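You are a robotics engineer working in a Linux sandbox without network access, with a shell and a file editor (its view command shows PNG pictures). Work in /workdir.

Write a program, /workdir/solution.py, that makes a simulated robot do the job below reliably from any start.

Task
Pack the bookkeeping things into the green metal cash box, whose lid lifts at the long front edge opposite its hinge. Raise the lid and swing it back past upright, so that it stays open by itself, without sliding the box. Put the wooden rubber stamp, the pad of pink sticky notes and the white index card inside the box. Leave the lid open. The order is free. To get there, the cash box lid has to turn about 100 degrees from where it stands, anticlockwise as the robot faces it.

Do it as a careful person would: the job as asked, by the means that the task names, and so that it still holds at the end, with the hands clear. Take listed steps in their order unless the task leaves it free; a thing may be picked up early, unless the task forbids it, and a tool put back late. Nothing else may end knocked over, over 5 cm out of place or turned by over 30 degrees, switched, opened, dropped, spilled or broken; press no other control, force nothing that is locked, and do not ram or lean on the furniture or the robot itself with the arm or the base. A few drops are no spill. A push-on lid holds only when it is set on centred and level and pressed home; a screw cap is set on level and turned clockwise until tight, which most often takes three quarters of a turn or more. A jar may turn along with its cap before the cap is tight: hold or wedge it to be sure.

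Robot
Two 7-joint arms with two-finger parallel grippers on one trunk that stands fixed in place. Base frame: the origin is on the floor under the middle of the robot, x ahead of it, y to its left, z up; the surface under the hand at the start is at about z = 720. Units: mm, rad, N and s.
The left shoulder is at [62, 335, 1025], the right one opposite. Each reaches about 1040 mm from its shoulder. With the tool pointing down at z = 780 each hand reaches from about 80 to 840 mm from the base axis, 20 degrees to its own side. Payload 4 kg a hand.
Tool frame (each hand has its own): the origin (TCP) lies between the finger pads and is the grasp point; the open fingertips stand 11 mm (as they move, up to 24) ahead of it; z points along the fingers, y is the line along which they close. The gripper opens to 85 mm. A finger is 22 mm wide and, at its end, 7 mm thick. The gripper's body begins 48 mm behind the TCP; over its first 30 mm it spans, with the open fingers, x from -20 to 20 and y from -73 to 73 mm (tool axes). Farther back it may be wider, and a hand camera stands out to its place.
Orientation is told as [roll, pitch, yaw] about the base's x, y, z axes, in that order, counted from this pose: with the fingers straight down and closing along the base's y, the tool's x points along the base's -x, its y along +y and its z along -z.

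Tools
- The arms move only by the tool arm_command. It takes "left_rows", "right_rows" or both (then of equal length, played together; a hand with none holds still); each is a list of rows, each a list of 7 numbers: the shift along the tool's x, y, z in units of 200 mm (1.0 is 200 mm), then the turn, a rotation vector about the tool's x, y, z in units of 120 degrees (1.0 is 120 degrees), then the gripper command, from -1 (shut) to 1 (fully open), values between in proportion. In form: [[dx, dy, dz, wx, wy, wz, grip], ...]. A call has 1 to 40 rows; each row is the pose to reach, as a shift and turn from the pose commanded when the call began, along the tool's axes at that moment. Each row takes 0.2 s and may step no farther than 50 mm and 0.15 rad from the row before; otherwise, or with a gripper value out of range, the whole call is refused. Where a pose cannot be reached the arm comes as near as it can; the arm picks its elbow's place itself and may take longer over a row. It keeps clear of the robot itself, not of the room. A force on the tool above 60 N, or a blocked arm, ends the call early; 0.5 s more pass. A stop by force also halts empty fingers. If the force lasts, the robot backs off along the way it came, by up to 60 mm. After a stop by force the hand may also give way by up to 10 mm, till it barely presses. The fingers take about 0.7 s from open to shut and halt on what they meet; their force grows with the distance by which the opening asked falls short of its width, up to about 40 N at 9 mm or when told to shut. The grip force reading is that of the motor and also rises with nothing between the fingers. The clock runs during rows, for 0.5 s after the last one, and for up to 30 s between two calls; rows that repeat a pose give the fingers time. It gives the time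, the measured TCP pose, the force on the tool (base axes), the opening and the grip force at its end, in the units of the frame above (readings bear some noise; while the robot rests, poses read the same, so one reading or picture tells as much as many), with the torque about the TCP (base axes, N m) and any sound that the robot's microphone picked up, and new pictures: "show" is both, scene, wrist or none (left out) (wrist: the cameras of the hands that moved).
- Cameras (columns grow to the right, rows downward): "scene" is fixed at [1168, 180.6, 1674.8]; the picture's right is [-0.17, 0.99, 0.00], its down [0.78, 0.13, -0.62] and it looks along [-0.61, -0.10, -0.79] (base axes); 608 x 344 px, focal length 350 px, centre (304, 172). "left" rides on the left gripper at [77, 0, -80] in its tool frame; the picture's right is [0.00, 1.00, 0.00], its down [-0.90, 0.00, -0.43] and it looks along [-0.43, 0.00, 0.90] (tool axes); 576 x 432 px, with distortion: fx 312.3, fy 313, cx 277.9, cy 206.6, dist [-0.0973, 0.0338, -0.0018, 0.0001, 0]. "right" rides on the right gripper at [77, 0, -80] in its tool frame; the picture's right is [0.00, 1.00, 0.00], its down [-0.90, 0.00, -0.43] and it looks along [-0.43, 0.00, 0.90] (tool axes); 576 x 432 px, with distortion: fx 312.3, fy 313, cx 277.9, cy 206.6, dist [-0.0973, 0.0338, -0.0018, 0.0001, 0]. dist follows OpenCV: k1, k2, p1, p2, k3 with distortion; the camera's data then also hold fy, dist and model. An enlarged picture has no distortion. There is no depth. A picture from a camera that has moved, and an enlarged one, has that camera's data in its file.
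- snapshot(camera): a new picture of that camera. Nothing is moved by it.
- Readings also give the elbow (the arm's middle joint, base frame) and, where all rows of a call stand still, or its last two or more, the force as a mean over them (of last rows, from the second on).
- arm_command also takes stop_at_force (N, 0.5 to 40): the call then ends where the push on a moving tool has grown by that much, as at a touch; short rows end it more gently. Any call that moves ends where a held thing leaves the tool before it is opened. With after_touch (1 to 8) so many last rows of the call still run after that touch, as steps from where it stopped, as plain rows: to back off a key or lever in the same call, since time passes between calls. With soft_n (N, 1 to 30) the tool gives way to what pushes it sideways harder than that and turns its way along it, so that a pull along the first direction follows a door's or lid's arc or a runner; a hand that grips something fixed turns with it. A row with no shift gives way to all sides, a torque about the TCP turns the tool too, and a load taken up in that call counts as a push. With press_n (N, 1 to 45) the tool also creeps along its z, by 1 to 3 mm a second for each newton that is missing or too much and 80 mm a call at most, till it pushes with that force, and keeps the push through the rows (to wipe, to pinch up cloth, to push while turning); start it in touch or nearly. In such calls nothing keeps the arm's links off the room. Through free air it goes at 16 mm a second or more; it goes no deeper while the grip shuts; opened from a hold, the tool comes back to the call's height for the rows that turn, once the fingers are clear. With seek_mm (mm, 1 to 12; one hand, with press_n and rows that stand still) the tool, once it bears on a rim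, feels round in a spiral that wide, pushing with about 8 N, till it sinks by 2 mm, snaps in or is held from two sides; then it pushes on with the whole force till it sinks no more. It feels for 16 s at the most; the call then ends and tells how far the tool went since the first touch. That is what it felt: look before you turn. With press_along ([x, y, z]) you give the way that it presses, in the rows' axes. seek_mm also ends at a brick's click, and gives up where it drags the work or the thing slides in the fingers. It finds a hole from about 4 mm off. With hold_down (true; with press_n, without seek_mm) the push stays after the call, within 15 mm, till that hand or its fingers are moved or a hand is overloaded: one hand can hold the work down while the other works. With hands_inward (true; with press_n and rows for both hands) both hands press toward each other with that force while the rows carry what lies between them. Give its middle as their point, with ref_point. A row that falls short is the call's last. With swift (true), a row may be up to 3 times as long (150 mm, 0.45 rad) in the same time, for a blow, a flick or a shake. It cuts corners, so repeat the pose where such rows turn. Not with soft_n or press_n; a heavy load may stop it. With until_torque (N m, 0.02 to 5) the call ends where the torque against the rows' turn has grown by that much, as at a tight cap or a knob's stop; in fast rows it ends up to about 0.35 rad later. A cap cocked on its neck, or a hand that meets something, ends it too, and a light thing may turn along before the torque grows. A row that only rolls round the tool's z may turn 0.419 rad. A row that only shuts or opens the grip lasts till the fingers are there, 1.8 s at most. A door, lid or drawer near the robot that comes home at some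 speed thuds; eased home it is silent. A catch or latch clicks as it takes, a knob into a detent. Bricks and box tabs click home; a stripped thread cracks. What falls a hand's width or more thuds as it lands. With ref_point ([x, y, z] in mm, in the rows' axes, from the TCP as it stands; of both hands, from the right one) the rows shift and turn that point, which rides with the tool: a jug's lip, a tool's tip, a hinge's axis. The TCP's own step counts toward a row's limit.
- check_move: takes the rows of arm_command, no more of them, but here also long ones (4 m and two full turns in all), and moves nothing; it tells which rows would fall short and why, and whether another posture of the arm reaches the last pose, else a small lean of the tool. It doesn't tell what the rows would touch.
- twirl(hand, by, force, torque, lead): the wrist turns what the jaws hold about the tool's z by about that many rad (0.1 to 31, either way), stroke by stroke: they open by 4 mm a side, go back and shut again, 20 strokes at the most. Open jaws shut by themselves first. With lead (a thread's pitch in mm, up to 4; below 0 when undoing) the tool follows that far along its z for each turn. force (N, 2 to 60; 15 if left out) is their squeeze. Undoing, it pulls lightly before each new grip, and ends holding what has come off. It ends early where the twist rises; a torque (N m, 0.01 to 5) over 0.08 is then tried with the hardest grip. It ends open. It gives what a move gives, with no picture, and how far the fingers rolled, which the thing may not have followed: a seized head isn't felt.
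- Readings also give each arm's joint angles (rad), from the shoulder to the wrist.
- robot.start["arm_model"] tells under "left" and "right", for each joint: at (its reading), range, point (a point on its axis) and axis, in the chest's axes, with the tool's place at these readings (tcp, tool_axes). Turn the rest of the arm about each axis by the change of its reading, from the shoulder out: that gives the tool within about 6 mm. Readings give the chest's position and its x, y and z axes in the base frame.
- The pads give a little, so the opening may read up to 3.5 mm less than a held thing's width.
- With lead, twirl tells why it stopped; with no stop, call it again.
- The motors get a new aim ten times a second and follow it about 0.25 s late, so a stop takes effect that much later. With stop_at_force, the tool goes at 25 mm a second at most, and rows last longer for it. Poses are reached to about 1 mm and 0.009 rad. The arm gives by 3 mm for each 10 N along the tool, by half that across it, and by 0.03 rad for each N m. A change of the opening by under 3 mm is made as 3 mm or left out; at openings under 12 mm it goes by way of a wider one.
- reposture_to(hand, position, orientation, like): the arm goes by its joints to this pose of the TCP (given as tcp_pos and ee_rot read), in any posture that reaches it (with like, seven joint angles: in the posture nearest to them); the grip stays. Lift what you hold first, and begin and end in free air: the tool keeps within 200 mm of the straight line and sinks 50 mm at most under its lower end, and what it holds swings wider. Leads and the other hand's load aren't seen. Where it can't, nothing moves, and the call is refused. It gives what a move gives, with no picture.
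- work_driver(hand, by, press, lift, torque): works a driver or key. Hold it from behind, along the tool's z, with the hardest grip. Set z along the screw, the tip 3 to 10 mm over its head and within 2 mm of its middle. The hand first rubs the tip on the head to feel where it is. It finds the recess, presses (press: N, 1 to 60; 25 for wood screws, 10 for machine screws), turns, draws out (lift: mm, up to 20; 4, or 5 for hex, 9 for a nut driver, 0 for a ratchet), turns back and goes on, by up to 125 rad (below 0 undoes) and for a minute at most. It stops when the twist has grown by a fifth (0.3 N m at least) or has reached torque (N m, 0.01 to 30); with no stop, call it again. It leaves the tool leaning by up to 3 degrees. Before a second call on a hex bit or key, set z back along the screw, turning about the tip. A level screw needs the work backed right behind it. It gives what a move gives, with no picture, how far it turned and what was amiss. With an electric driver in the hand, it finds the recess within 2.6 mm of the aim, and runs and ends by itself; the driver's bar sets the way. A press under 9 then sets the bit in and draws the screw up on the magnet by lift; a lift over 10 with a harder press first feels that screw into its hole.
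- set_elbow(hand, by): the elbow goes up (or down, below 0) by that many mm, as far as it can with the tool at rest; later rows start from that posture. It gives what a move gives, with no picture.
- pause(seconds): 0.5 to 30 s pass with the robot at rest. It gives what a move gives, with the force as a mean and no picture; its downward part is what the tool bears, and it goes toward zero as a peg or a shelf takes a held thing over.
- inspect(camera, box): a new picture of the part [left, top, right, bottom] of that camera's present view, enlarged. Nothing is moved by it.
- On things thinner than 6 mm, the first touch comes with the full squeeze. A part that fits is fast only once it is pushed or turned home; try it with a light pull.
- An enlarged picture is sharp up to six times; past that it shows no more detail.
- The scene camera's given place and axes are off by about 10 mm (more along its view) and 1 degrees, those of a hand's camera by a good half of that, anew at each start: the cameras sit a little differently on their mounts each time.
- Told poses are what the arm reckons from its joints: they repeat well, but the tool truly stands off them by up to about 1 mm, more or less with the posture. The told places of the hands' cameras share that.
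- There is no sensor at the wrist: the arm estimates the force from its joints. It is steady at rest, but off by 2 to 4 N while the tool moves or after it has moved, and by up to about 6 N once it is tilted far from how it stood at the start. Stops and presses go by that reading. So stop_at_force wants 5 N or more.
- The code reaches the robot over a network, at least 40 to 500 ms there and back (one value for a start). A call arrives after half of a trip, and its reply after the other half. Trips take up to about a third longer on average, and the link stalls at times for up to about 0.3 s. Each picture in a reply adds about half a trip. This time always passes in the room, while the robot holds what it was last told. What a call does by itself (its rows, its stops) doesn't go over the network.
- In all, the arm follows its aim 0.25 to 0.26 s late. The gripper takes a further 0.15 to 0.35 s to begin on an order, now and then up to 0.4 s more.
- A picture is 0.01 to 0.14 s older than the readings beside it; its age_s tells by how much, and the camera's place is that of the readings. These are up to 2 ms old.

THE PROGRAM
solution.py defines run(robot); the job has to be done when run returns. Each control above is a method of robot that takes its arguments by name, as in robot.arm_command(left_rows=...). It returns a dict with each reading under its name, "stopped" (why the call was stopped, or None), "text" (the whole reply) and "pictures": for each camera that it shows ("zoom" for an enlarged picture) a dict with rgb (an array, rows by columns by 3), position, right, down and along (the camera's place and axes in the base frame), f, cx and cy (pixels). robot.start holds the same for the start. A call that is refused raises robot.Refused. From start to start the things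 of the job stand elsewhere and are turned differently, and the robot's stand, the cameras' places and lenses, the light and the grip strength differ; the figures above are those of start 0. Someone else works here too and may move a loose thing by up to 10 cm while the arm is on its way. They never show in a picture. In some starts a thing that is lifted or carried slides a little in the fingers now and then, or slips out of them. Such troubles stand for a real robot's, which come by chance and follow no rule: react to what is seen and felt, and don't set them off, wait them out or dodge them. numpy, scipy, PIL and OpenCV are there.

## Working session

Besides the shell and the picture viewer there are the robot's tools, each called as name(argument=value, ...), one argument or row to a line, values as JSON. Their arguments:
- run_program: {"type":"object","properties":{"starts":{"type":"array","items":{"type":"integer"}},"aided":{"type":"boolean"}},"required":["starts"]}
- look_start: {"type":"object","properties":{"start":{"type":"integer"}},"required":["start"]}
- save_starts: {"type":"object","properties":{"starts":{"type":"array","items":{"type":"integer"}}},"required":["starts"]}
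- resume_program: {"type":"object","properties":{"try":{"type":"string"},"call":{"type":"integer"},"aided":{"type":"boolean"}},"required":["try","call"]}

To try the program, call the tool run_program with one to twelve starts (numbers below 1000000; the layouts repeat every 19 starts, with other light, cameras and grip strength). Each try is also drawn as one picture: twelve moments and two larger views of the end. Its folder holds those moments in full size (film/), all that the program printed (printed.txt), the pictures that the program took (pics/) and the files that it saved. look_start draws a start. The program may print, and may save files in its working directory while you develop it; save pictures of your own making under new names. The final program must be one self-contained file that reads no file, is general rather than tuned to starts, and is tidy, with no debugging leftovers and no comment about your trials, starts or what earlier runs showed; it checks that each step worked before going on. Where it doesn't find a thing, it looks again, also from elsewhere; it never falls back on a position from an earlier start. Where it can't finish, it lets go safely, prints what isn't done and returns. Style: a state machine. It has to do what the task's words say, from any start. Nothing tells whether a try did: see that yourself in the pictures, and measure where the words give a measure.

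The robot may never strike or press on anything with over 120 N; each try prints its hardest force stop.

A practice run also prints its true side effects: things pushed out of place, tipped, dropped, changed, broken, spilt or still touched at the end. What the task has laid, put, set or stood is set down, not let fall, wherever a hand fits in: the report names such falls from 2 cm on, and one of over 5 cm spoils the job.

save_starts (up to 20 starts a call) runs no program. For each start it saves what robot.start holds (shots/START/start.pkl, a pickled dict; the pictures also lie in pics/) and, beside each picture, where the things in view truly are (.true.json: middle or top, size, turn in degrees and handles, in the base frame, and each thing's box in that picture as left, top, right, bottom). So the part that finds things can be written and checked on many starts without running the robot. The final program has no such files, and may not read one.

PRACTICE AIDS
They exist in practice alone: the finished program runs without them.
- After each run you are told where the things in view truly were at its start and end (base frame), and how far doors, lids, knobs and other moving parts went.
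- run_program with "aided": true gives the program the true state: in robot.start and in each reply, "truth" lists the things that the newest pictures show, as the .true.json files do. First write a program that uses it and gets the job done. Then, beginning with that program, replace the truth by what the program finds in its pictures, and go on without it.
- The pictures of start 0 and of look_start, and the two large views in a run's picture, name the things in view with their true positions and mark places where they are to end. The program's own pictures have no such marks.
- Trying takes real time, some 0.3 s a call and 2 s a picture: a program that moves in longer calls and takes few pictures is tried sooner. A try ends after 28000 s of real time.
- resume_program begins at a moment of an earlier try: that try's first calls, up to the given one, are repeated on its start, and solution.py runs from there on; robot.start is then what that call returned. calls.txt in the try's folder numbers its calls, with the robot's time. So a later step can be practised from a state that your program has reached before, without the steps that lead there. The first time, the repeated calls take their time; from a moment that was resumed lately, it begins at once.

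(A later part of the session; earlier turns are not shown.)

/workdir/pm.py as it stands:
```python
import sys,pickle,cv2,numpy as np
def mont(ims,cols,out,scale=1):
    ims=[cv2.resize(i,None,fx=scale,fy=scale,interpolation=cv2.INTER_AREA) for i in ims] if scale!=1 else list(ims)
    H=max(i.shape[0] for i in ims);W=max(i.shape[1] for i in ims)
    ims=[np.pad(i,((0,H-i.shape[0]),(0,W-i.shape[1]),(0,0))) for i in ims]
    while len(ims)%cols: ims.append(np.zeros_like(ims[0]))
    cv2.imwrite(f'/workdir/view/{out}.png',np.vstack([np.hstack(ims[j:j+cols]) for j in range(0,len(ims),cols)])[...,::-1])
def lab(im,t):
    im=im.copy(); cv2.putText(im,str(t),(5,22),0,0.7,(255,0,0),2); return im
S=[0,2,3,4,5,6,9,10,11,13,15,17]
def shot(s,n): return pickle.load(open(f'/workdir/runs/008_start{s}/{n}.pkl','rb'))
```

```bash
cd /workdir && cat src/p5_job.py src/dev.py
```

```text
# ---------------------------------------------------------------- the job

ORDER = (PAD, CARD, STAMP)
MOST_TRIES = 6
SWEEP = [(520, 60), (700, 160), (800, 320), (720, -60), (880, 120), (420, -60)]
LEVEL_POSTURE = (-0.5, 1.0, 0.0, 1.7, -1.0, -1.3, 1.0)


class Packer:
    """The state machine. Each state does one step, checks it, and gives the next state."""

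    def __init__(self, robot):
        self.robot = robot
        self.left, self.right = Arm(robot, "left"), Arm(robot, "right")
        self.scene = Scene()
        self.tries = Counter()
        self.thing = None
        self.grip = None
        self.parking = None
        self.hand_is_level = False

    def run(self):
        state = self.choose
        while state:
            try:
                state = state()
            except (Trouble, self.robot.Refused) as trouble:
                print(f"{state.__name__}: {trouble}")
                state = self.recover if self.may_try("recover", 5 * MOST_TRIES) else self.report

    # ---- states

    def choose(self):
        scene = self.scene
        self.parking = None
        if scene.box is None:
            return self.find_box if self.may_try("box") else self.report
        if scene.edge is None:
            return self.survey if self.may_try("survey") else self.report
        if scene.lid_angle < LID_STAYS:
            for self.thing in (STAMP, PAD):
                if hinders_lid(self.left, scene, self.thing) and self.may_try(("park", self.thing)):
                    return self.find_parking
            return self.open_lid if self.may_try("lid") else self.finish
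        for self.thing in ORDER:
            if not scene.holds(self.thing) and self.may_try(self.thing):
                return self.locate
        return self.review if self.may_try("review", 3) else self.finish

    def find_box(self):
        """Finds the box from afar, then measures it from right above."""
        right, scene = self.right, self.scene
        rough = next(filter(None, map(see_box, self.views_for_box())), None)
        if rough is None:
            raise Trouble("the box was not found")
        box = rough[0]
        right.go(Pose(box.out((0, 0, 300 if rough[1] else 245)), attitude(yaw_of(box) + radians(170))))
        seen = see_box(right.look())
        if seen is None:
            raise Trouble("the box is not where it seemed to be")
        scene.box, scene.lid_angle = seen
        self.travel(right, self.watching_pose())
        return self.choose

    def survey(self):
        """Finds the table's edge and the things that may be in the lid's way."""
        scene = self.scene
        spot = scene.box.out((190, 110, 0))
        self.travel(self.left, Pose(spot + UP * (140 + 30 * self.tries["survey"]), attitude(yaw_of(scene.box) + np.pi)))
        view = self.left.look()
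        for name in (PAD, STAMP):
            seen = see_thing(view, name, spot, 400)
            if seen:
                scene.things[name] = seen[0]
            else:
                self.find(name)
        scene.edge = see_table_edge(view, spot) or see_table_edge(self.scene_view(), spot)
        if scene.edge is None:
            raise Trouble("the table's edge was not found")
        return self.choose

    def find_parking(self):
        view = self.look_at(self.scene.box.out((40, 215, 0)), 200)
        self.parking = list(parking_spots(self.scene.without(self.thing), view))
        if not self.parking:
            raise Trouble(f"there is no bare place for the {self.thing}")
        return self.locate

    def open_lid(self):
        right, scene = self.right, self.scene
        self.travel(self.left, self.resting_pose())
        self.travel(right, Pose(scene.box.out((-80, 0, 135)), attitude(yaw_of(scene.box) + np.pi / 2)))
        quality, box, _ = track_box(right.look(), scene.box, 0.0)
        if quality < 0.5:
            scene.box = None
            raise Trouble("the box has moved")
        scene.box = box
        radius = 172.5 - wrapped(1.5 * (self.tries["lid"] - 1), 9)
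        before, under = (lid_hand(box, 0, r, -12, radians(15), 70, radians(12)) for r in (200, radius))
        right.go(right.pose.shifted(60 * UP))
        right.open_to(70)
        right.go(before.shifted(150 * UP))
        right.go(before)
        right.go(under, 8)
        stopped = right.play(*zip(*lid_stroke(box, radius)))
        right.go(right.pose.backed(70))
        if stopped:
            raise Trouble(f"the lid did not follow: {stopped}")
        self.watch_box()
        return self.choose

    def locate(self):
        if not self.find(self.thing):
            raise Trouble(f"the {self.thing} was not found")
        if self.scene.holds(self.thing):
            return self.choose
        return self.slide_card if self.thing == CARD else self.grasp

    def grasp(self):
        """Closes in on the pad or the stamp, looking again on the way, and lifts it."""
        left, scene, name = self.left, self.scene, self.thing
        for distance in (90, 45):
            before = scene.things[name]
            self.travel(left, cheapest(grasps(left, scene, name), f"take the {name}").backed(distance))
            seen = see_thing(self.masked(left.look(), name), name, before.place, 100)
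            if not seen or np.linalg.norm(seen[0].place - before.place) > 15:
                raise Trouble(f"the {name} has moved")
            scene.things[name] = seen[0]
        goal = cheapest(grasps(left, scene, name), f"take the {name}")
        left.go(goal.backed(25))
        if left.feel(goal):
            raise Trouble(f"a finger met something beside the {name}")
        left.open_to(0)
        if abs(left.read("opening") - GRIP_WIDTH[name]) > 8:
            raise Trouble(f"the fingers did not close on the {name}")
        self.grip = goal.inverse() * scene.things[name]
        left.go(left.pose.shifted(OVER_RIM * UP), 20)
        return self.set_down

    def set_down(self):
        """Lowers the pad or the stamp till it rests, in the box or on a parking spot, and lets go."""
        left, scene, name = self.left, self.scene, self.thing
        if not self.parking:
            self.watch_box()
        spots = self.parking or box_spots(scene, name)
        goal = cheapest(set_downs(left, scene, name, self.grip, spots), f"set the {name} down")
        self.travel(left, goal.shifted(OVER_RIM * UP))
        if not left.feel(goal.shifted(12 * UP), 5):
            left.feel(goal.shifted(-6 * UP), 2)
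        self.check_hold()
        if left.pose.place[2] - goal.place[2] > 25:
            raise Trouble(f"the {name} met something on its way down")
        scene.things[name] = goal * self.grip
        self.grip = None
        left.open_to(RELEASE_OPENING[name])
        left.go(left.pose.shifted(OVER_RIM * UP), 20)
        return self.check

    def slide_card(self):
        """Draws the card under the fingertips, stroke by stroke, till nearly half of it overhangs."""
        left, scene = self.left, self.scene
        for name in (STAMP, PAD):
            if hinders_card(left, scene, name) and self.may_try(("park", name)):
                self.thing = name
                return self.find_parking
        for _ in range(10):
            inside = -scene.edge.into(scene.things[CARD].place)[0]
            if inside < CARD_INSIDE_EDGE + 4:
                return self.pinch_card
            start, end = cheapest(card_strokes(left, scene, 110), "slide the card")
            self.travel(left, start.shifted(50 * UP))
            if not self.see_card_stays():
                raise Trouble("the card has moved")
            start, end = cheapest(card_strokes(left, scene, 110), "slide the card")
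            left.open_to(DRAG_OPENING)
            left.go(start.shifted(8 * UP))
            if not left.feel(start.shifted(-6 * UP), 2):
                raise Trouble("the fingers did not touch the card")
            end = Pose(at_height(end.place, left.pose.place[2]), end.axes)
            left.play(left.line(left.pose, end, 3), press_n=14, press_along=(-UP @ end.axes).tolist())
            left.play(left.line(left.pose, left.pose.shifted(50 * UP), 10))
            scene.things[CARD] = scene.things[CARD].shifted(0.8 * level(end.place - start.place))
            if not self.find(CARD):
                raise Trouble("the card is lost from sight")
        raise Trouble("the card does not slide to the edge")

    def pinch_card(self):
        """Takes the overhanging card by its faces and brings it in over the table."""
        left, scene = self.left, self.scene
        goal = cheapest(card_pinches(left, scene), "take the card")
        high = goal.backed(60).shifted(220 * UP)
        left.go(Pose(high.place, left.pose.axes))
        self.hand_is_level = True
        left.reposture(high, LEVEL_POSTURE)
        left.open_to(PINCH_OPENING)
        left.go(goal.backed(85))
        left.go(goal.backed(70))
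        if left.feel(goal):
            left.go(goal.backed(85))
            raise Trouble("a finger met something beside the card")
        left.open_to(0)
        self.grip = left.pose.inverse() * scene.things[CARD]
        inward = -scene.edge.axes[:, 0]
        left.go(goal.shifted(25 * UP), 8)
        tilted = turned(-goal.axes[:, 0] * radians(25)) @ goal.axes
        left.go(Pose(goal.place + 150 * UP + 60 * inward, tilted), 20)
        return self.lay_card

    def lay_card(self):
        """Stands the card's far edge on the box's floor and lets its near edge down on the lower finger."""
        left, scene = self.left, self.scene
        self.watch_box()
        touch = cheapest(card_lay_downs(left, scene, self.grip), "lay the card down")[0][0]
        self.travel(left, touch.shifted(OVER_RIM * UP))
        view = self.right.look()
        view.hide([left.pose.out(part) for part in finger_shape(0)], 4)
        seen = track_held_card(view, left.pose * self.grip)
        if seen is not None:
            self.grip = left.pose.inverse() * seen
        steps = cheapest(card_lay_downs(left, scene, self.grip), "lay the card down")
        touch = steps[0][0]
        left.go(touch.shifted(OVER_RIM * UP))
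        if left.feel(touch, 5) and left.pose.place[2] - touch.place[2] > 15:
            raise Trouble("the card met something on its way down")
        laid = scene.box.into((touch * self.grip).place)
        scene.things[CARD] = Pose(scene.box.out((*laid[:2], 0)), scene.box.axes)
        self.grip = None
        left.follow(*zip(*steps))
        left.go(left.pose.backed(25).shifted(10 * UP), 10)
        left.go(left.pose.shifted(OVER_RIM * UP), 20)
        self.stand_hand_up()
        return self.check

    def check(self):
        if not self.find(self.thing):
            raise Trouble(f"the {self.thing} is not where it was put")
        return self.choose

    def review(self):
        """Looks once more at all that should be in the box, and at the lid."""
        for name in ORDER:
            if self.scene.holds(name):
                self.find(name)
        self.travel(self.left, self.resting_pose())
        self.watch_box()
        return self.choose if self.undone() else self.finish

    def recover(self):
        """Backs off from a step that failed. What is still held is put down; else the work is chosen anew."""
        for arm in (self.left, self.right):
            arm.reading = self.robot.pause(seconds=0.5)
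        left = self.left
        if self.grip is not None and not self.still_holds():
            self.grip = None
        if self.grip is not None:
            if not self.may_try(("put", self.thing), 3):
                return self.put_back
            left.play(left.line(left.pose, left.pose.shifted(40 * UP), 20))
            return self.lay_card if self.thing == CARD else self.set_down
        if left.pose.place[2] < TABLE + 110 and not self.hand_is_level:
            left.open_to(OPEN if self.thing != CARD else left.asked_opening)
            left.play(left.line(left.pose, left.pose.shifted(OVER_RIM * UP), 20))
        self.stand_hand_up()
        return self.choose

    def put_back(self):
        """Sets what cannot be packed down where it was taken from."""
        left, scene, name = self.left, self.scene, self.thing
        goal = scene.things[name] * self.grip.inverse()
        self.travel(left, goal.shifted(OVER_RIM * UP))
        left.feel(goal)
        self.grip = None
        left.open_to(PINCH_OPENING if name == CARD else OPEN)
        left.go(left.pose.backed(85), 20)
        self.stand_hand_up()
        return self.choose

    def finish(self):
        self.travel(self.left, self.resting_pose())
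        self.travel(self.right, self.watching_pose())
        return self.report

    def report(self):
        if self.grip is not None:
            self.left.feel(self.left.pose.shifted(-300 * UP), 5)
            self.left.open_to(OPEN)
            self.left.play(self.left.line(self.left.pose, self.left.pose.shifted(OVER_RIM * UP)))
        undone = self.undone()
        print("Not done: " + "; ".join(undone) if undone else "The lid is open and all three things are in the box.")
        return None

    # ---- what the states share

    def may_try(self, what, most=MOST_TRIES):
        self.tries[what] += 1
        return self.tries[what] <= most

    def undone(self):
        lid = ["the lid is not open"] if self.scene.lid_angle < LID_STAYS else []
        return lid + [f"the {name} was not seen in the box" for name in ORDER if not self.scene.holds(name)]

    def watching_pose(self):
        toward = yaw_of(self.scene.box) + radians(35)
        return Pose(self.scene.box.place - 250 * heading(toward) + 260 * UP, attitude(toward, radians(50), toward))

    def resting_pose(self):
        return Pose(self.left.shoulder + (440, -70, -20), attitude(radians(-90)))

    def travel(self, arm, goal):
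        """Takes a hand to a pose, clear of all that is known: with what it holds, or else opening on the way."""
        if arm.miss(goal) < 1.5 and (self.grip is not None or arm.asked_opening == OPEN):
            return
        if arm is self.left and self.grip is not None:
            balls = np.vstack([hand_balls(GRIP_WIDTH.get(self.thing, 0)), thing_balls(self.thing, self.grip)])
            arm.follow(self.scene.without(self.thing).route(arm, goal, balls))
            self.check_hold()
        else:
            poses = self.scene.route(arm, goal, hand_balls(OPEN))
            poses += poses[-1:] * (0 if arm.asked_opening == OPEN else 3)
            arm.follow(poses, [OPEN] * len(poses))

    def stand_hand_up(self):
        """Brings a level left hand back into the arm's upright posture, high beside the table."""
        if self.hand_is_level:
            left, rest = self.left, self.resting_pose()
            self.travel(left, Pose(rest.place, left.pose.axes))
            left.reposture(rest, left.upright_posture)
            self.hand_is_level = False

    def still_holds(self):
        return self.thing == CARD or abs(self.left.read("opening") - GRIP_WIDTH[self.thing]) < 10

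    def check_hold(self):
        if not self.still_holds():
            raise Trouble(f"the {self.thing} has slipped out")

    def scene_view(self):
        return View(self.robot.snapshot(camera="scene")["pictures"]["scene"])

    def views_for_box(self):
        yield self.right.look()
        yield self.scene_view()
        yield self.left.look()
        for spot in ((480, -200), (600, -350), (600, -50)):
            self.right.go(Pose(at_height(spot, TABLE + 330), attitude(np.pi)))
            yield self.right.look()

    def watch_box(self):
        """Measures the box and its lid from where the right hand waits."""
        scene = self.scene
        self.travel(self.right, self.watching_pose())
        view = self.right.look()
        quality, box, lid_angle = max((track_box(view, scene.box, angle) for angle in (0.0, LID_OPEN)),
                                      key=lambda fit: fit[0])
        if quality < 0.5:
            box, lid_angle = see_box(view) or (scene.box, scene.lid_angle)
        if np.linalg.norm(box.place - scene.box.place) > 8:
            scene.box = box
        scene.lid_angle = lid_angle

    def look_at(self, spot, distance):
        self.travel(self.left, cheapest(viewpoints(self.left, self.scene, spot, distance), "look"))
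        return self.left.look()

    def masked(self, view, name):
        """The view without the parts in which the box or another thing may cover a thing."""
        scene = self.scene
        lid = lid_pose(scene.box, scene.lid_angle)
        view.hide([lid.out(part) for part in LID_SHAPE])
        if name == CARD:
            view.hide([pose.out(part) for other, pose in scene.things.items() if other != CARD
                       for part in SHAPES[other]])
        return view

    def see_card_stays(self):
        card = self.scene.things[CARD]
        seen = see_thing(self.masked(self.left.look(), CARD), CARD, card.place, 30)
        return bool(seen) and np.linalg.norm(seen[0].place - card.place) < 10

    def guesses(self, name):
        """Places where a thing may be: where it was, what the scene camera shows, and what wider looks show."""
        scene = self.scene
        last = scene.things.pop(name, None)
        wide = [at_height(spot, TABLE) for spot in SWEEP]
        if scene.lid_angle > LID_STAYS:
            wide.insert(0, scene.box.place)
        if last is not None:
            yield last.place
            wide.insert(0, last.place)
        for pose in see_thing(self.scene_view(), name, at_height((680, 130), TABLE), 330)[:2]:
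            yield pose.place
        for spot in wide:
            view = self.look_at(spot, WIDE_LOOK)
            seen = see_thing(view, name, spot, 220)[:2] or filter(None, [see_colour_in_box(view, name, scene.box)])
            for pose in seen:
                yield pose.place

    def find(self, name):
        """Tries each guess with a close look, and notes the thing's pose. Tells whether it was found."""
        scene = self.scene
        for guess in self.guesses(name):
            for _ in range(2):
                spot = at_height(guess, TABLE + (40 if name == STAMP else 0))
                view = self.masked(self.look_at(spot, CLOSE_LOOK), name)
                seen = see_thing(view, name, guess, 110)
                if not seen or np.linalg.norm(level(seen[0].place - guess)) < 50:
                    break
                guess = seen[0].place
            pose = seen[0] if seen else see_colour_in_box(view, name, scene.box)
            if pose is not None:
                scene.things[name] = pose
                if name == CARD and not scene.holds(CARD):
                    self.refine_edge(view, pose.place)
                return True
        return False

    def refine_edge(self, view, near):
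        """Takes the table's edge from the view that showed the card, so that both share their errors."""
        edge = see_table_edge(view, near)
        if edge is not None and abs(self.scene.edge.into(edge.place)[0]) < 70 \
                and abs(wrapped(yaw_of(edge) - yaw_of(self.scene.edge))) < radians(5):
            self.scene.edge = edge


def run(robot):
    Packer(robot).run()


# ======== development harness
import time as _time, traceback as _tb, pickle as _pk
np.set_printoptions(precision=1, suppress=True, linewidth=220)
_log = None
def LOG(*a):
    print(*a, file=_log, flush=True)
class _Spy:
    def __init__(s, r):
        s.r = r; s.start = r.start; s.Refused = r.Refused; s.n = 0; s.truth = {}
    def __getattr__(s, name):
        def call(**kw):
            s.n += 1
            try: o = getattr(s.r, name)(**kw)
            except s.r.Refused as e:
                LOG(f'  #{s.n} {name} REFUSED {e}'); raise
            for t in o.get('truth') or []: s.truth[t['name']] = t
            if name == 'snapshot':
                LOG(f'  #{s.n} snap {kw["camera"]}', [(t['name'][:10], t['centre'], t.get('yaw', t.get('now')), t.get('tilt')) for t in o.get('truth') or [] if 'centre' in t and t['name'][:4] in ('cash', 'inde', 'rubb', 'stic')])
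                _pk.dump(dict(pic={k: v for k, v in o['pictures'][kw['camera']].items() if k != 'rgb'}, P=_state(), w=None if kw['camera'] == 'scene' else getattr(_P, kw['camera']).read('opening')), open(f'v{s.n:03d}.pkl', 'wb'))
                return o
            h = kw.get('hand') or ('right' if 'right_rows' in kw else 'left')
            extra = [x[:160] for x in o['text'].split('\n') if x and not x.startswith(('left', 'right', 'time', 'chest', 'stopped'))]
            LOG(f'  #{s.n} {name[:4]} {h[0]} n={len(kw.get(h + "_rows", []))}', *[k[:7] for k in kw if k in ('stop_at_force', 'press_n')], 't', o['time'], o[h + '_tcp_pos'], 'F', o[h + '_contact_force'], 'w', o[h + '_opening'], o[h + '_grasp_force'], 'q', np.round(o[h + '_joint angles'], 2).tolist(), o['stopped'] or '', extra or '')
            return o
        return call
def _pp(p): return None if p is None else (p.place, p.axes)
def _state():
    s = _P.scene
    return dict(box=_pp(s.box), lid=s.lid_angle, edge=_pp(s.edge), things={k: _pp(v) for k, v in s.things.items()}, mount={'left': _P.left.mount_error, 'right': _P.right.mount_error}, left=_pp(_P.left.pose), grip=_pp(_P.grip), thing=_P.thing)
def _show(p): return None if p is None else np.r_[p.place, np.degrees(yaw_of(p))]
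def _wrap_state(name):
    f = getattr(Packer, name)
    def g(self):
        s = self.scene
        LOG('STATE', name, self.thing, '| box', _show(s.box), round(np.degrees(s.lid_angle), 1), 'edge', _show(s.edge), {k[:6]: _show(v) for k, v in s.things.items()})
        try: return f(self)
        except Trouble as e:
            LOG('TROUBLE', name, e); raise
    g.__name__ = name
    setattr(Packer, name, g)
for _n in 'find_box survey find_parking open_lid locate grasp set_down slide_card pinch_card lay_card check review recover put_back finish report'.split(): _wrap_state(_n)
def _wrap_see(name):
    f = globals()[name]
    def g(*a, **k):
        r = f(*a, **k)
        if name == 'fit_mount': out = None if r is None else np.r_[r[:3], np.degrees(r[3:])]
        elif name in ('see_card', 'see_solid'): out = [(round(float(q), 2), _show(p), round(float(p.axes[2, 2]), 1)) for q, p in r]
        elif name == 'track_box': out = (round(float(r[0]), 2), _show(r[1]), round(float(np.degrees(r[2])), 1))
        elif name == 'track_held_card': out = None if r is None else _show(a[1].inverse() * r)
        else: out = _show(r)
        LOG('     ', name, a[1] if name in ('see_solid', 'see_colour_in_box') else '', out)
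        return r
    globals()[name] = g
for _n in 'fit_mount see_card see_solid track_box see_table_edge track_held_card see_colour_in_box'.split(): _wrap_see(_n)
def run(robot):
    global _log, _P
    _log = open('log.txt', 'w')
    _P = Packer(_Spy(robot))
    try: _P.run()
    except Exception:
        LOG(_tb.format_exc()); raise
    LOG('END cpu', _time.process_time(), dict(_P.tries))
```

```bash
cd /workdir && cat lg.py rv.py && ls runs runs/010 && python3 lg.py 010 0 0 400 | cut -c1-220 | head -230
```

```text
import sys,re
run,s=sys.argv[1:3]; a=int(sys.argv[3]) if len(sys.argv)>3 else 0; b=int(sys.argv[4]) if len(sys.argv)>4 else 99999
mode=sys.argv[5] if len(sys.argv)>5 else ''
n=0; last={}; lastS={}
for l in open(f'/workdir/runs/{run}_start{s}/log.txt'):
    l=re.sub(r'array\((\[.*?\])\)',r'\1',l.rstrip()); l=re.sub(r'\s+',' ',l).replace('[ ','[').replace(', ',',').replace(' ,',',').replace('.0,',',').replace('.0]',']').replace('. ',' ').replace('.,',',')
    for x,y in(('cash box l','lid'),('rubber stamp','stamp'),('rubber sta','stamp'),('sticky notes','pad'),('sticky not','pad'),('index card','card'),('cash box','box'),("'",''),('; the commanded pose is now the measured one','')): l=l.replace(x,y)
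    m=re.match(r' #(\d+) (\w+)',l)
    if m:
        n=int(m[1])
        if m[2]=='snap':
            items=re.findall(r'\((\w+),(.*?)\)',l); l=l[:l.index('[')] if '[' in l else l
            for k,v in items:
                if last.get(k)!=v: l+=f' T:{k} {v}'; last[k]=v
        else:
            if 'q' not in mode: l=re.sub(r' q \[.*?\]','',l)
            l=re.sub(r' t [\d.]+','',l)
            if 's' in mode and 'stop' not in l: continue
    if l.startswith('STATE') and 'v' not in mode: l=l.split('|')[0]
    if a<=n<=b: print(l[:240])
import glob,os,pickle,time,sys
exec(''.join(open(f'/workdir/src/{n}.py').read()+'\n' for n in('p1_base','p2_vision','p3_arm','p4_plans')))
from pm import mont,lab
np.set_printoptions(precision=1,suppress=True,linewidth=220)
def snaps(run,s):
    d=f'/workdir/runs/{run}_start{s}'
    pk=sorted(glob.glob(d+'/v*.pkl'),key=lambda f:int(os.path.basename(f)[1:-4])); pn=sorted((f for f in glob.glob(d+'/pics/*.png') if not os.path.basename(f).startswith('000')),key=lambda f:int(os.path.basename(f).split('_')[0]))
    return {int(os.path.basename(a)[1:-4]):(a,b) for a,b in zip(pk,pn)}
def load_view(run,s,n):
    a,b=snaps(run,s)[n]; d=pickle.load(open(a,'rb')); d['pic']['rgb']=cv2.imread(b)[...,::-1].copy(); cam=b.split('_')[-1][:-4]
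    P=d['P']; f=lambda p:None if p is None else Pose(*p)
    sc=Scene(f(P['box']),P['lid'],f(P['edge']),{k:f(v) for k,v in P['things'].items()})
    e=P['mount'].get(cam); v=View(d['pic'],np.zeros(6) if e is None else e,d['w']); v.d=d; v.cam=cam
    return v,sc
def draw(v,parts,im=None,col=(255,0,0)):
    im=v.rgb.copy() if im is None else im
    w,n=outline(v,parts)
    for p in w@v.pixels(np.vstack(parts)): cv2.circle(im,tuple(np.round(p).astype(int).tolist()),1,col,-1)
    return im
if __name__=='__main__' and sys.argv[0].endswith('rv.py'):
    cols=int(sys.argv[1]); ims=[]
    for a in sys.argv[2:]:
        run,s,ns=a.split(':')
        for n in ns.split(','): ims.append(lab(load_view(run,s,int(n))[0].rgb,f'{s}#{n}'))
    mont(ims,cols,'a',min(1,1800/cols/576))
runs:
002_start0
003_start1
004_start0
005_start0
006_start1
007_start1
008_start0
008_start10
008_start11
008_start13
008_start15
008_start17
008_start2
008_start3
008_start4
008_start5
008_start6
008_start9
009_start0
010_start0
011_start0ls: cannot access 'runs/010': No such file or directory
```

```bash
cd /workdir && ls runs/010_start0 | head -80 | tr '\n' ' '; python3 lg.py 010 0 0 400 q | cut -c1-200 | sed -n 60,210p
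```

```text
calls.txt film film.png log.txt pics printed.txt solution.py v001.pkl v003.pkl v006.pkl v009.pkl v020.pkl v022.pkl v033.pkl v036.pkl v038.pkl v040.pkl v046.pkl v051.pkl v057.pkl v069.pkl v072.pkl v083.pkl v085.pkl v087.pkl v089.pkl v099.pkl v101.pkl v103.pkl v109.pkl v117.pkl v118.pkl v120.pkl v122.pkl v131.pkl v133.pkl v142.pkl v145.pkl v154.pkl v156.pkl v163.pkl v165.pkl v174.pkl v176.pkl v183.pkl v193.pkl v198.pkl v200.pkl v211.pkl v213.pkl v215.pkl v217.pkl v223.pkl v231.pkl v234.pkl v236.pkl v238.pkl v240.pkl v243.pkl v245.pkl v246.pkl v248.pkl v250.pkl v252.pkl v254.pkl v256.pkl v258.pkl v260.pkl v262.pkl v264.pkl v267.pkl v272.pkl v284.pkl v285.pkl v288.pkl v290.pkl v292.pkl v294.pkl v297.pkl v300.pkl  #39 arm_ l n=2 [482.3,150,782] F [-0.9,-0.5,1] w 85.3 0.0 q [0.6,0.72,0.3,1.81,-0.32,0.66,0.61]
 #40 snap left 
 see_solid pad [(0.98,[483,150.9,720,48.4],1.0)]
 #41 arm_ l n=1 [482.8,150.9,761.7] F [0.5,-2,0.9] w 85.3 0.0 q [0.57,0.75,0.27,1.82,-0.33,0.61,0.63]
 #42 arm_ l n=7 stop_at [483.5,151.8,736.2] F [-0.2,-1.5,-0.1] w 85.3 0.0 q [0.56,0.81,0.25,1.82,-0.34,0.56,0.63]
 #43 arm_ l n=3 [483.4,151.7,736.9] F [-0.3,-1.8,0.1] w 76.0 39.4 q [0.56,0.81,0.25,1.82,-0.34,0.56,0.63]
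 #44 arm_ l n=4 [482.7,151.8,811.5] F [0.9,-1.2,0.1] w 76.0 39.8 q [0.62,0.66,0.33,1.79,-0.3,0.74,0.6]
STATE set_down pad 
 #45 arm_ r n=1 [488.5,-432.5,980.1] F [1.2,-1.4,-0.2] w 85.3 0.0 q [-1.24,0.91,-1.03,1.49,-0.11,1.3,1.81]
 #46 snap right  T:pad [483,151,799],-132,0
 track_box (0.69,[541.4,-199.5,720,45.9],-0.0)
 track_box (0.67,[525,-184.5,720,45.9],108.0)
TROUBLE set_down there is no room to set the pad down
STATE recover pad 
 #47 paus l n=0 [483,151.7,811.3] F [1.2,-2,-0.1] w 76.0 39.8 q [0.62,0.66,0.33,1.79,-0.3,0.74,0.6]
 #48 paus l n=0 [483,151.6,811.3] F [1.2,-2,-0.1] w 76.0 39.8 q [0.62,0.66,0.33,1.79,-0.3,0.74,0.6]
 #49 arm_ l n=3 [483.1,151.4,852.2] F [-0.9,-1.3,-0.6] w 64.8 0.1 q [0.63,0.59,0.35,1.75,-0.26,0.84,0.56] stopped in row 3 (left hand): the held thing left the tool
STATE set_down pad 
 #50 arm_ r n=1 [501.3,-445.6,979.4] F [-0.5,-0.7,-0.1] w 85.3 0.2 q [-1.21,0.94,-1.01,1.41,-0.09,1.34,1.81]
 #51 snap right  T:pad [498,165,725],-137,0
 track_box (0.74,[542.8,-200.9,720,45.6],-0.0)
 track_box (0.66,[525.9,-185.4,720,46.4],100.8)
TROUBLE set_down there is no room to set the pad down
STATE recover pad 
 #52 paus l n=0 [483.1,151.3,852.3] F [-0.9,-1.3,-0.5] w 0.0 28.6 q [0.63,0.59,0.35,1.75,-0.26,0.84,0.56]
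 #53 paus l n=0 [483.2,151.3,852.3] F [-0.8,-1.2,-0.5] w 0.0 28.5 q [0.64,0.59,0.35,1.75,-0.26,0.84,0.56]
STATE open_lid pad 
 #54 arm_ l n=11 [501.8,265.2,1004.8] F [-0.9,-1.4,-0.3] w 85.3 0.0 q [0.27,0.36,0.19,1.55,-0.07,1.24,1.5]
 #55 arm_ r n=11 [487.9,-256.7,855.1] F [0.2,-1.5,-0.8] w 85.3 0.0 q [-0.34,0.67,-0.78,1.82,0.59,0.89,1.66]
 #56 arm_ r n=1 [485.4,-257.1,855.5] F [1.2,-1.4,-1.1] w 85.3 0.0 q [-0.34,0.67,-0.78,1.82,0.59,0.9,1.66]
 #57 snap right 
 track_box (0.54,[540.7,-192,720,46.1],-0.0)
 #58 arm_ r n=2 [485,-257.5,915.7] F [-0.4,-0.1,0.2] w 85.3 0.0 q [-0.39,0.58,-0.85,1.74,0.5,1.05,1.74]
 #59 arm_ r n=3 [485,-257.4,915.4] F [-0.4,0,0.3] w 70.0 0.0 q [-0.39,0.58,-0.85,1.74,0.5,1.05,1.74]
 #60 arm_ r n=12 [459.5,-282.6,950.4] F [-0.4,-0.6,-2.2] w 70.0 0.0 q [-1.52,1.51,-1.47,2.26,0.5,0.31,2.66]
 #61 arm_ r n=4 [458.1,-282.3,799.9] F [-1.3,-1,-1.2] w 70.0 0.1 q [-1.55,1.85,-1.2,2.16,0.82,0.34,2.78]
 #62 arm_ r n=4 [479.6,-262.9,799.7] F [-5,-5.8,-1.9] w 70.8 1.6 q [-1.44,1.8,-1.18,2.15,0.82,0.24,2.72]
 #63 arm_ r n=1 [480.6,-260.2,800.5] F [-3.5,-5.5,-3.9] w 70.8 2.1 q [-1.44,1.82,-1.18,2.15,0.83,0.22,2.72]
 #64 arm_ r n=40 [636.6,-89.9,944.7] F [0.4,-0.6,2.9] w 63.1 1.4 q [0.09,0.9,-0.76,0.98,0.57,1.38,1.68]
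 #65 arm_ r n=4 [641.5,-85.9,932.7] F [-0.4,-0.8,-0.9] w 80.4 0.1 q [0.1,0.93,-0.75,0.94,0.58,1.39,1.68]
 #66 arm_ r n=2 [639.9,-88.2,1003.1] F [-0.4,-0.9,-1.9] w 80.4 0.0 q [0.14,0.89,-0.75,0.79,0.55,1.56,1.73]
 #67 arm_ r n=16 [501.2,-439.4,981.3] F [0.1,-1.6,-0.1] w 85.3 0.1 q [-1.2,0.92,-0.99,1.43,-0.12,1.33,1.82]
 #68 arm_ r n=1 [502.8,-438.9,980] F [-1.9,-0.6,-0.5] w 85.3 0.0 q [-1.21,0.92,-1,1.44,-0.12,1.31,1.83]
 #69 snap right  T:lid [617,-86,854],105,None T:box [527,-180,746],-44,0
 track_box (0.63,[546.9,-195.7,720,46 ],-0.0)
 track_box (0.63,[529.7,-180.5,720,46.9],105.5)
STATE open_lid pad 
 #70 arm_ r n=11 [484,-250.4,853.9] F [0.7,-0.5,0] w 85.3 0.0 q [-0.31,0.66,-0.75,1.82,0.58,0.89,1.66]
 #71 arm_ r n=1 [485.1,-249.9,855.3] F [-0.3,-0.9,-0.5] w 85.3 0.0 q [-0.31,0.66,-0.76,1.82,0.57,0.89,1.66]
 #72 snap right 
 track_box (0.55,[545.9,-188.4,720,46.8],0.0)
 #73 arm_ r n=2 [485.8,-248.9,915.4] F [0.2,-0.2,-1.1] w 85.3 0.1 q [-0.36,0.58,-0.83,1.74,0.48,1.04,1.74]
 #74 arm_ r n=3 [485.8,-248.9,915.3] F [0.1,-0.2,-1] w 70.4 0.0 q [-0.36,0.58,-0.83,1.74,0.48,1.04,1.74]
 #75 arm_ r n=12 [465.1,-280.4,950.3] F [-1.2,-0.3,-2.9] w 70.4 0.0 q [-1.5,1.5,-1.47,2.24,0.47,0.31,2.68]
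 #76 arm_ r n=4 [464.6,-279.2,799.5] F [-0.9,-1.7,-2.1] w 70.4 0.0 q [-1.52,1.84,-1.2,2.14,0.78,0.34,2.8]
 #77 arm_ r n=3 [480.9,-262.5,800.3] F [-1.1,-2.5,-2.6] w 70.4 0.0 q [-1.44,1.82,-1.2,2.13,0.79,0.26,2.77]
 #78 arm_ r n=40 [641.5,-86.4,942.3] F [0.4,-0.3,3] w 63.1 0.1 q [0.11,0.92,-0.74,0.93,0.57,1.41,1.7]
 #79 arm_ r n=4 [646.5,-81.8,933.2] F [-1.1,-0.7,0.1] w 79.9 0.0 q [0.12,0.95,-0.74,0.9,0.57,1.41,1.7]
 #80 arm_ r n=2 [644.5,-84,1002] F [-0.6,-0.2,-0.4] w 79.9 0.1 q [0.15,0.9,-0.74,0.74,0.54,1.58,1.75]
 #81 arm_ r n=16 [510.1,-435.7,981.7] F [-0.4,-1.3,-0.7] w 84.8 0.1 q [-1.18,0.93,-0.99,1.4,-0.12,1.33,1.82]
 #82 arm_ r n=1 [510.3,-436,980.2] F [-1.7,-1.5,-1] w 84.8 0.0 q [-1.18,0.93,-0.99,1.41,-0.12,1.33,1.82]
 #83 snap right 
 track_box (0.64,[547,-195.5,720,46.2],-0.0)
 track_box (0.65,[529.9,-180.6,720,47.1],102.9)
STATE locate pad 
 #84 arm_ l n=11 [434.4,171.9,837.9] F [-1.5,-0.8,1.2] w 85.3 0.0 q [0.33,0.4,-0.08,2.36,-0.64,-0.05,0.66]
 #85 snap left 
 see_solid pad [(0.96,[498.2,165.3,720,42.6],1.0)]
STATE grasp pad 
 #86 arm_ l n=5 [498,165.9,827.1] F [-1.2,-0.8,0.9] w 85.3 0.1 q [0.59,0.65,0.35,1.75,-0.29,0.8,0.73]
 #87 snap left 
 see_solid pad [(0.97,[498.1,165.4,720,42.7],1.0)]
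 #88 arm_ l n=2 [498.6,165.6,781.5] F [-0.1,-1.6,0.9] w 85.3 0.1 q [0.56,0.73,0.31,1.77,-0.32,0.69,0.75]
 #89 snap left 
 see_solid pad [(0.98,[498,165.6,720,42.7],1.0)]
 #90 arm_ l n=1 [498.1,165.1,761.2] F [-0.5,-1.1,0.6] w 85.3 0.0 q [0.54,0.77,0.28,1.79,-0.34,0.63,0.77]
 #91 arm_ l n=7 stop_at [497.8,165.9,737.1] F [-1.5,-0.4,-0.9] w 85.3 0.0 q [0.52,0.82,0.26,1.8,-0.36,0.57,0.78]
 #92 arm_ l n=3 [497.9,165.2,737.6] F [-1,-0.9,0.1] w 76.0 40.2 q [0.53,0.82,0.26,1.8,-0.35,0.57,0.78]
 #93 arm_ l n=4 [498.1,166.2,810.8] F [-0.6,-0.5,-0.7] w 0.0 10.3 q [0.56,0.68,0.31,1.76,-0.29,0.74,0.72] stopped in row 4 (left hand): the held thing left the tool
TROUBLE grasp the left arm stopped: stopped in row 4 (left hand): the held thing left the tool
STATE recover pad 
 #94 paus l n=0 [497.7,165.7,811.2] F [0.2,-1.1,-0.1] w 0.0 31.7 q [0.56,0.67,0.31,1.76,-0.28,0.74,0.72]
 #95 paus l n=0 [497.7,165.7,811.1] F [0.3,-1,-0.1] w 0.0 32.4 q [0.56,0.67,0.31,1.76,-0.28,0.74,0.72]
 #96 arm_ l n=3 [497.7,165.7,811.2] F [0.2,-1,-0.1] w 85.3 0.1 q [0.56,0.67,0.31,1.76,-0.28,0.74,0.72]
 #97 arm_ l n=4 [498.5,165.8,886.2] F [0.1,-0.7,-0.7] w 85.3 0.1 q [0.59,0.55,0.35,1.69,-0.22,0.94,0.66]
STATE locate pad 
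 #98 arm_ l n=6 [448.9,185.7,838.9] F [2.1,0.9,2.3] w 85.3 0.2 q [0.3,0.41,-0.05,2.33,-0.61,-0.02,0.63]
 #99 snap left  T:pad [507,172,725],-137,0
 see_solid pad [(0.96,[507,172,720,42.4],1.0)]
STATE grasp pad 
 #100 arm_ l n=6 [506.3,171.9,826.3] F [-0.3,-1.8,1.9] w 85.3 0.0 q [0.52,0.65,0.28,1.73,-0.23,0.79,0.69]
 #101 snap left 
 see_solid pad [(0.97,[507.9,172.4,720,42.2],1.0)]
 #102 arm_ l n=2 [508.8,172.4,781.7] F [-1,-1.4,-0.8] w 85.3 0.1 q [0.49,0.74,0.24,1.74,-0.25,0.69,0.73]
 #103 snap left 
 see_solid pad [(0.98,[507.4,172.5,720,42.4],1.0)]
 #104 arm_ l n=1 [507.4,172,761.9] F [0.1,0.4,-0.7] w 85.3 0.0 q [0.48,0.77,0.22,1.76,-0.27,0.63,0.73]
 #105 arm_ l n=7 stop_at [507.2,172.2,736.5] F [-0.5,-1.8,0.6] w 85.3 0.0 q [0.47,0.82,0.2,1.77,-0.28,0.58,0.74]
 #106 arm_ l n=3 [507,172.3,736.5] F [-0.6,-1.9,0.6] w 76.0 39.5 q [0.47,0.82,0.2,1.77,-0.28,0.58,0.74]
 #107 arm_ l n=4 [507.1,172.2,812.1] F [-1,-0.5,-0.6] w 76.0 39.9 q [0.51,0.68,0.27,1.74,-0.25,0.75,0.72]
STATE set_down pad 
 #108 arm_ r n=1 [495.1,-427.9,980] F [0.3,-1.8,-1.2] w 84.8 0.2 q [-1.21,0.91,-1,1.48,-0.13,1.3,1.83]
 #109 snap right  T:pad [507,172,800],-137,0
 track_box (0.66,[546.2,-194.5,720,46.6],-0.0)
 track_box (0.66,[529.4,-180,720,46.4],107.7)
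 #110 arm_ l n=20 [500.5,-174.1,813.7] F [-1,0.7,1.8] w 76.0 39.9 q [0.82,1.09,-0.11,0.8,0.1,1.26,1.43]
 #111 arm_ l n=1 [500.5,-175.4,816.4] F [0.3,0.2,0.7] w 76.0 39.5 q [0.82,1.09,-0.11,0.79,0.1,1.26,1.42]
 #112 arm_ l n=13 stop_at [501.8,-174.7,752.2] F [-0.8,0.5,1] w 76.0 39.1 q [0.81,1.16,-0.11,0.85,0.11,1.13,1.42]
 #113 arm_ l n=9 stop_at [502.1,-174.9,746.6] F [0.7,0.2,0.4] w 76.0 39.1 q [0.81,1.17,-0.11,0.84,0.12,1.13,1.42] stopped in row 8 (left hand): the force on the tool changed by as much as was asked; t
 #114 arm_ l n=3 [501.9,-173.9,746.3] F [0.7,-0.2,-0.1] w 84.8 0.1 q [0.81,1.17,-0.11,0.85,0.12,1.13,1.42]
 #115 arm_ l n=4 [502.3,-174.4,821.1] F [-0.6,-0.7,-1] w 84.8 0.0 q [0.81,1.08,-0.12,0.79,0.12,1.27,1.42]
STATE check pad 
 #116 arm_ l n=13 [466.3,-134.8,839.2] F [-1.3,-1.9,1] w 84.8 0.1 q [0.94,0.7,0.14,1.67,-0.26,0.36,0.23]
 #117 snap left  T:pad [502,-174,729],137,0
 see_solid pad [(0.63,[502,-174.1,720,44.9],1.0)]
STATE locate card 
 #118 snap scene 
 see_card [(1,[849.1,311.3,720,91.1],1.0)]
 #119 arm_ l n=27 [796.6,312.8,837.6] F [0.8,1.3,1] w 84.8 0.1 q [0.14,0.94,0.26,1.16,-0.34,0.67,0.23]
 #120 snap left 
 see_card [(1,[845.9,315.7,720,90.7],1.0)]
 see_table_edge None
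STATE slide_card card 
 #121 arm_ l n=3 [858.4,303,800] F [-0.2,-0.9,-1.2] w 84.8 0.1 q [0.13,1.14,0.28,0.83,-0.34,0.79,0.15]
 #122 snap left 
 see_card [(0.93,[846.1,315.4,720,90.7],1.0)]
 #123 arm_ l n=3 [858.4,303.1,800] F [-0.5,-1.2,-0.6] w 16.4 0.2 q [0.13,1.14,0.28,0.83,-0.34,0.78,0.15]
 #124 arm_ l n=2 [857.3,303.4,757.1] F [0.3,-1.2,1.3] w 16.4 0.1 q [0.13,1.2,0.27,0.85,-0.35,0.71,0.16]
 #125 arm_ l n=7 stop_at [859.7,302.6,748.7] F [-2.5,-1.5,7.1] w 16.4 0.0 q [0.13,1.21,0.26,0.84,-0.35,0.7,0.16]
TROUBLE slide_card the fingers did not touch the card
STATE recover card 
 #126 paus l n=0 [859.9,302.6,748.6] F [-2.3,-1.4,7.2] w 16.4 0.1 q [0.13,1.21,0.26,0.84,-0.35,0.7,0.16]
 #127 paus l n=0 [860.1,302.6,748.6] F [-2,-1.5,7.1] w 16.4 0.1 q [0.13,1.21,0.26,0.84,-0.35,0.69,0.16]
 #128 arm_ l n=3 [860.2,302.5,748.6] F [-1.7,-1.5,7.1] w 16.4 0.0 q [0.13,1.21,0.26,0.84,-0.35,0.69,0.16]
 #129 arm_ l n=4 [858.6,302.1,819.3] F [-0.3,0.1,0.2] w 16.4 0.1 q [0.14,1.12,0.31,0.81,-0.36,0.82,0.15]
STATE locate card 
 #130 arm_ l n=6 [793.2,317.4,838.6] F [-0.2,0.3,1.2] w 85.3 0.0 q [0.14,0.93,0.26,1.18,-0.36,0.66,0.25]
 #131 snap left  T:card [847,315,721],91,0
 see_card [(1,[847.7,315.8,720,90.7],1.0)]
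 see_table_edge None
STATE slide_card card 
 #132 arm_ l n=3 [860.4,303.2,800.4] F [0.1,1,1.5] w 85.3 0.0 q [0.13,1.15,0.3,0.82,-0.35,0.79,0.15]
 #133 snap left 
 see_card [(0.93,[847.4,315.6,720,90.7],1.0)]
 #134 arm_ l n=3 [860.3,302.8,800] F [-0.2,0.5,0.8] w 15.5 0.0 q [0.13,1.14,0.29,0.82,-0.35,0.78,0.16]
 #135 arm_ l n=2 [859.5,303.1,757.2] F [0.2,-0.8,0.3] w 15.5 0.1 q [0.13,1.2,0.28,0.84,-0.36,0.71,0.17]
 #136 arm_ l n=7 stop_at [860.9,303.2,748.9] F [-2.2,-0.8,5.7] w 15.5 0.1 q [0.13,1.22,0.27,0.83,-0.36,0.71,0.17]
TROUBLE slide_card the fingers did not touch the card
STATE recover card 
 #137 paus l n=0 [861,303.1,748.9] F [-2,-0.9,5.8] w 15.5 0.1 q [0.13,1.22,0.27,0.83,-0.36,0.71,0.17]
 #138 paus l n=0 [861.1,303.1,748.9] F [-1.8,-0.9,5.8] w 15.5 0.0 q [0.13,1.22,0.27,0.83,-0.36,0.71,0.17]
```

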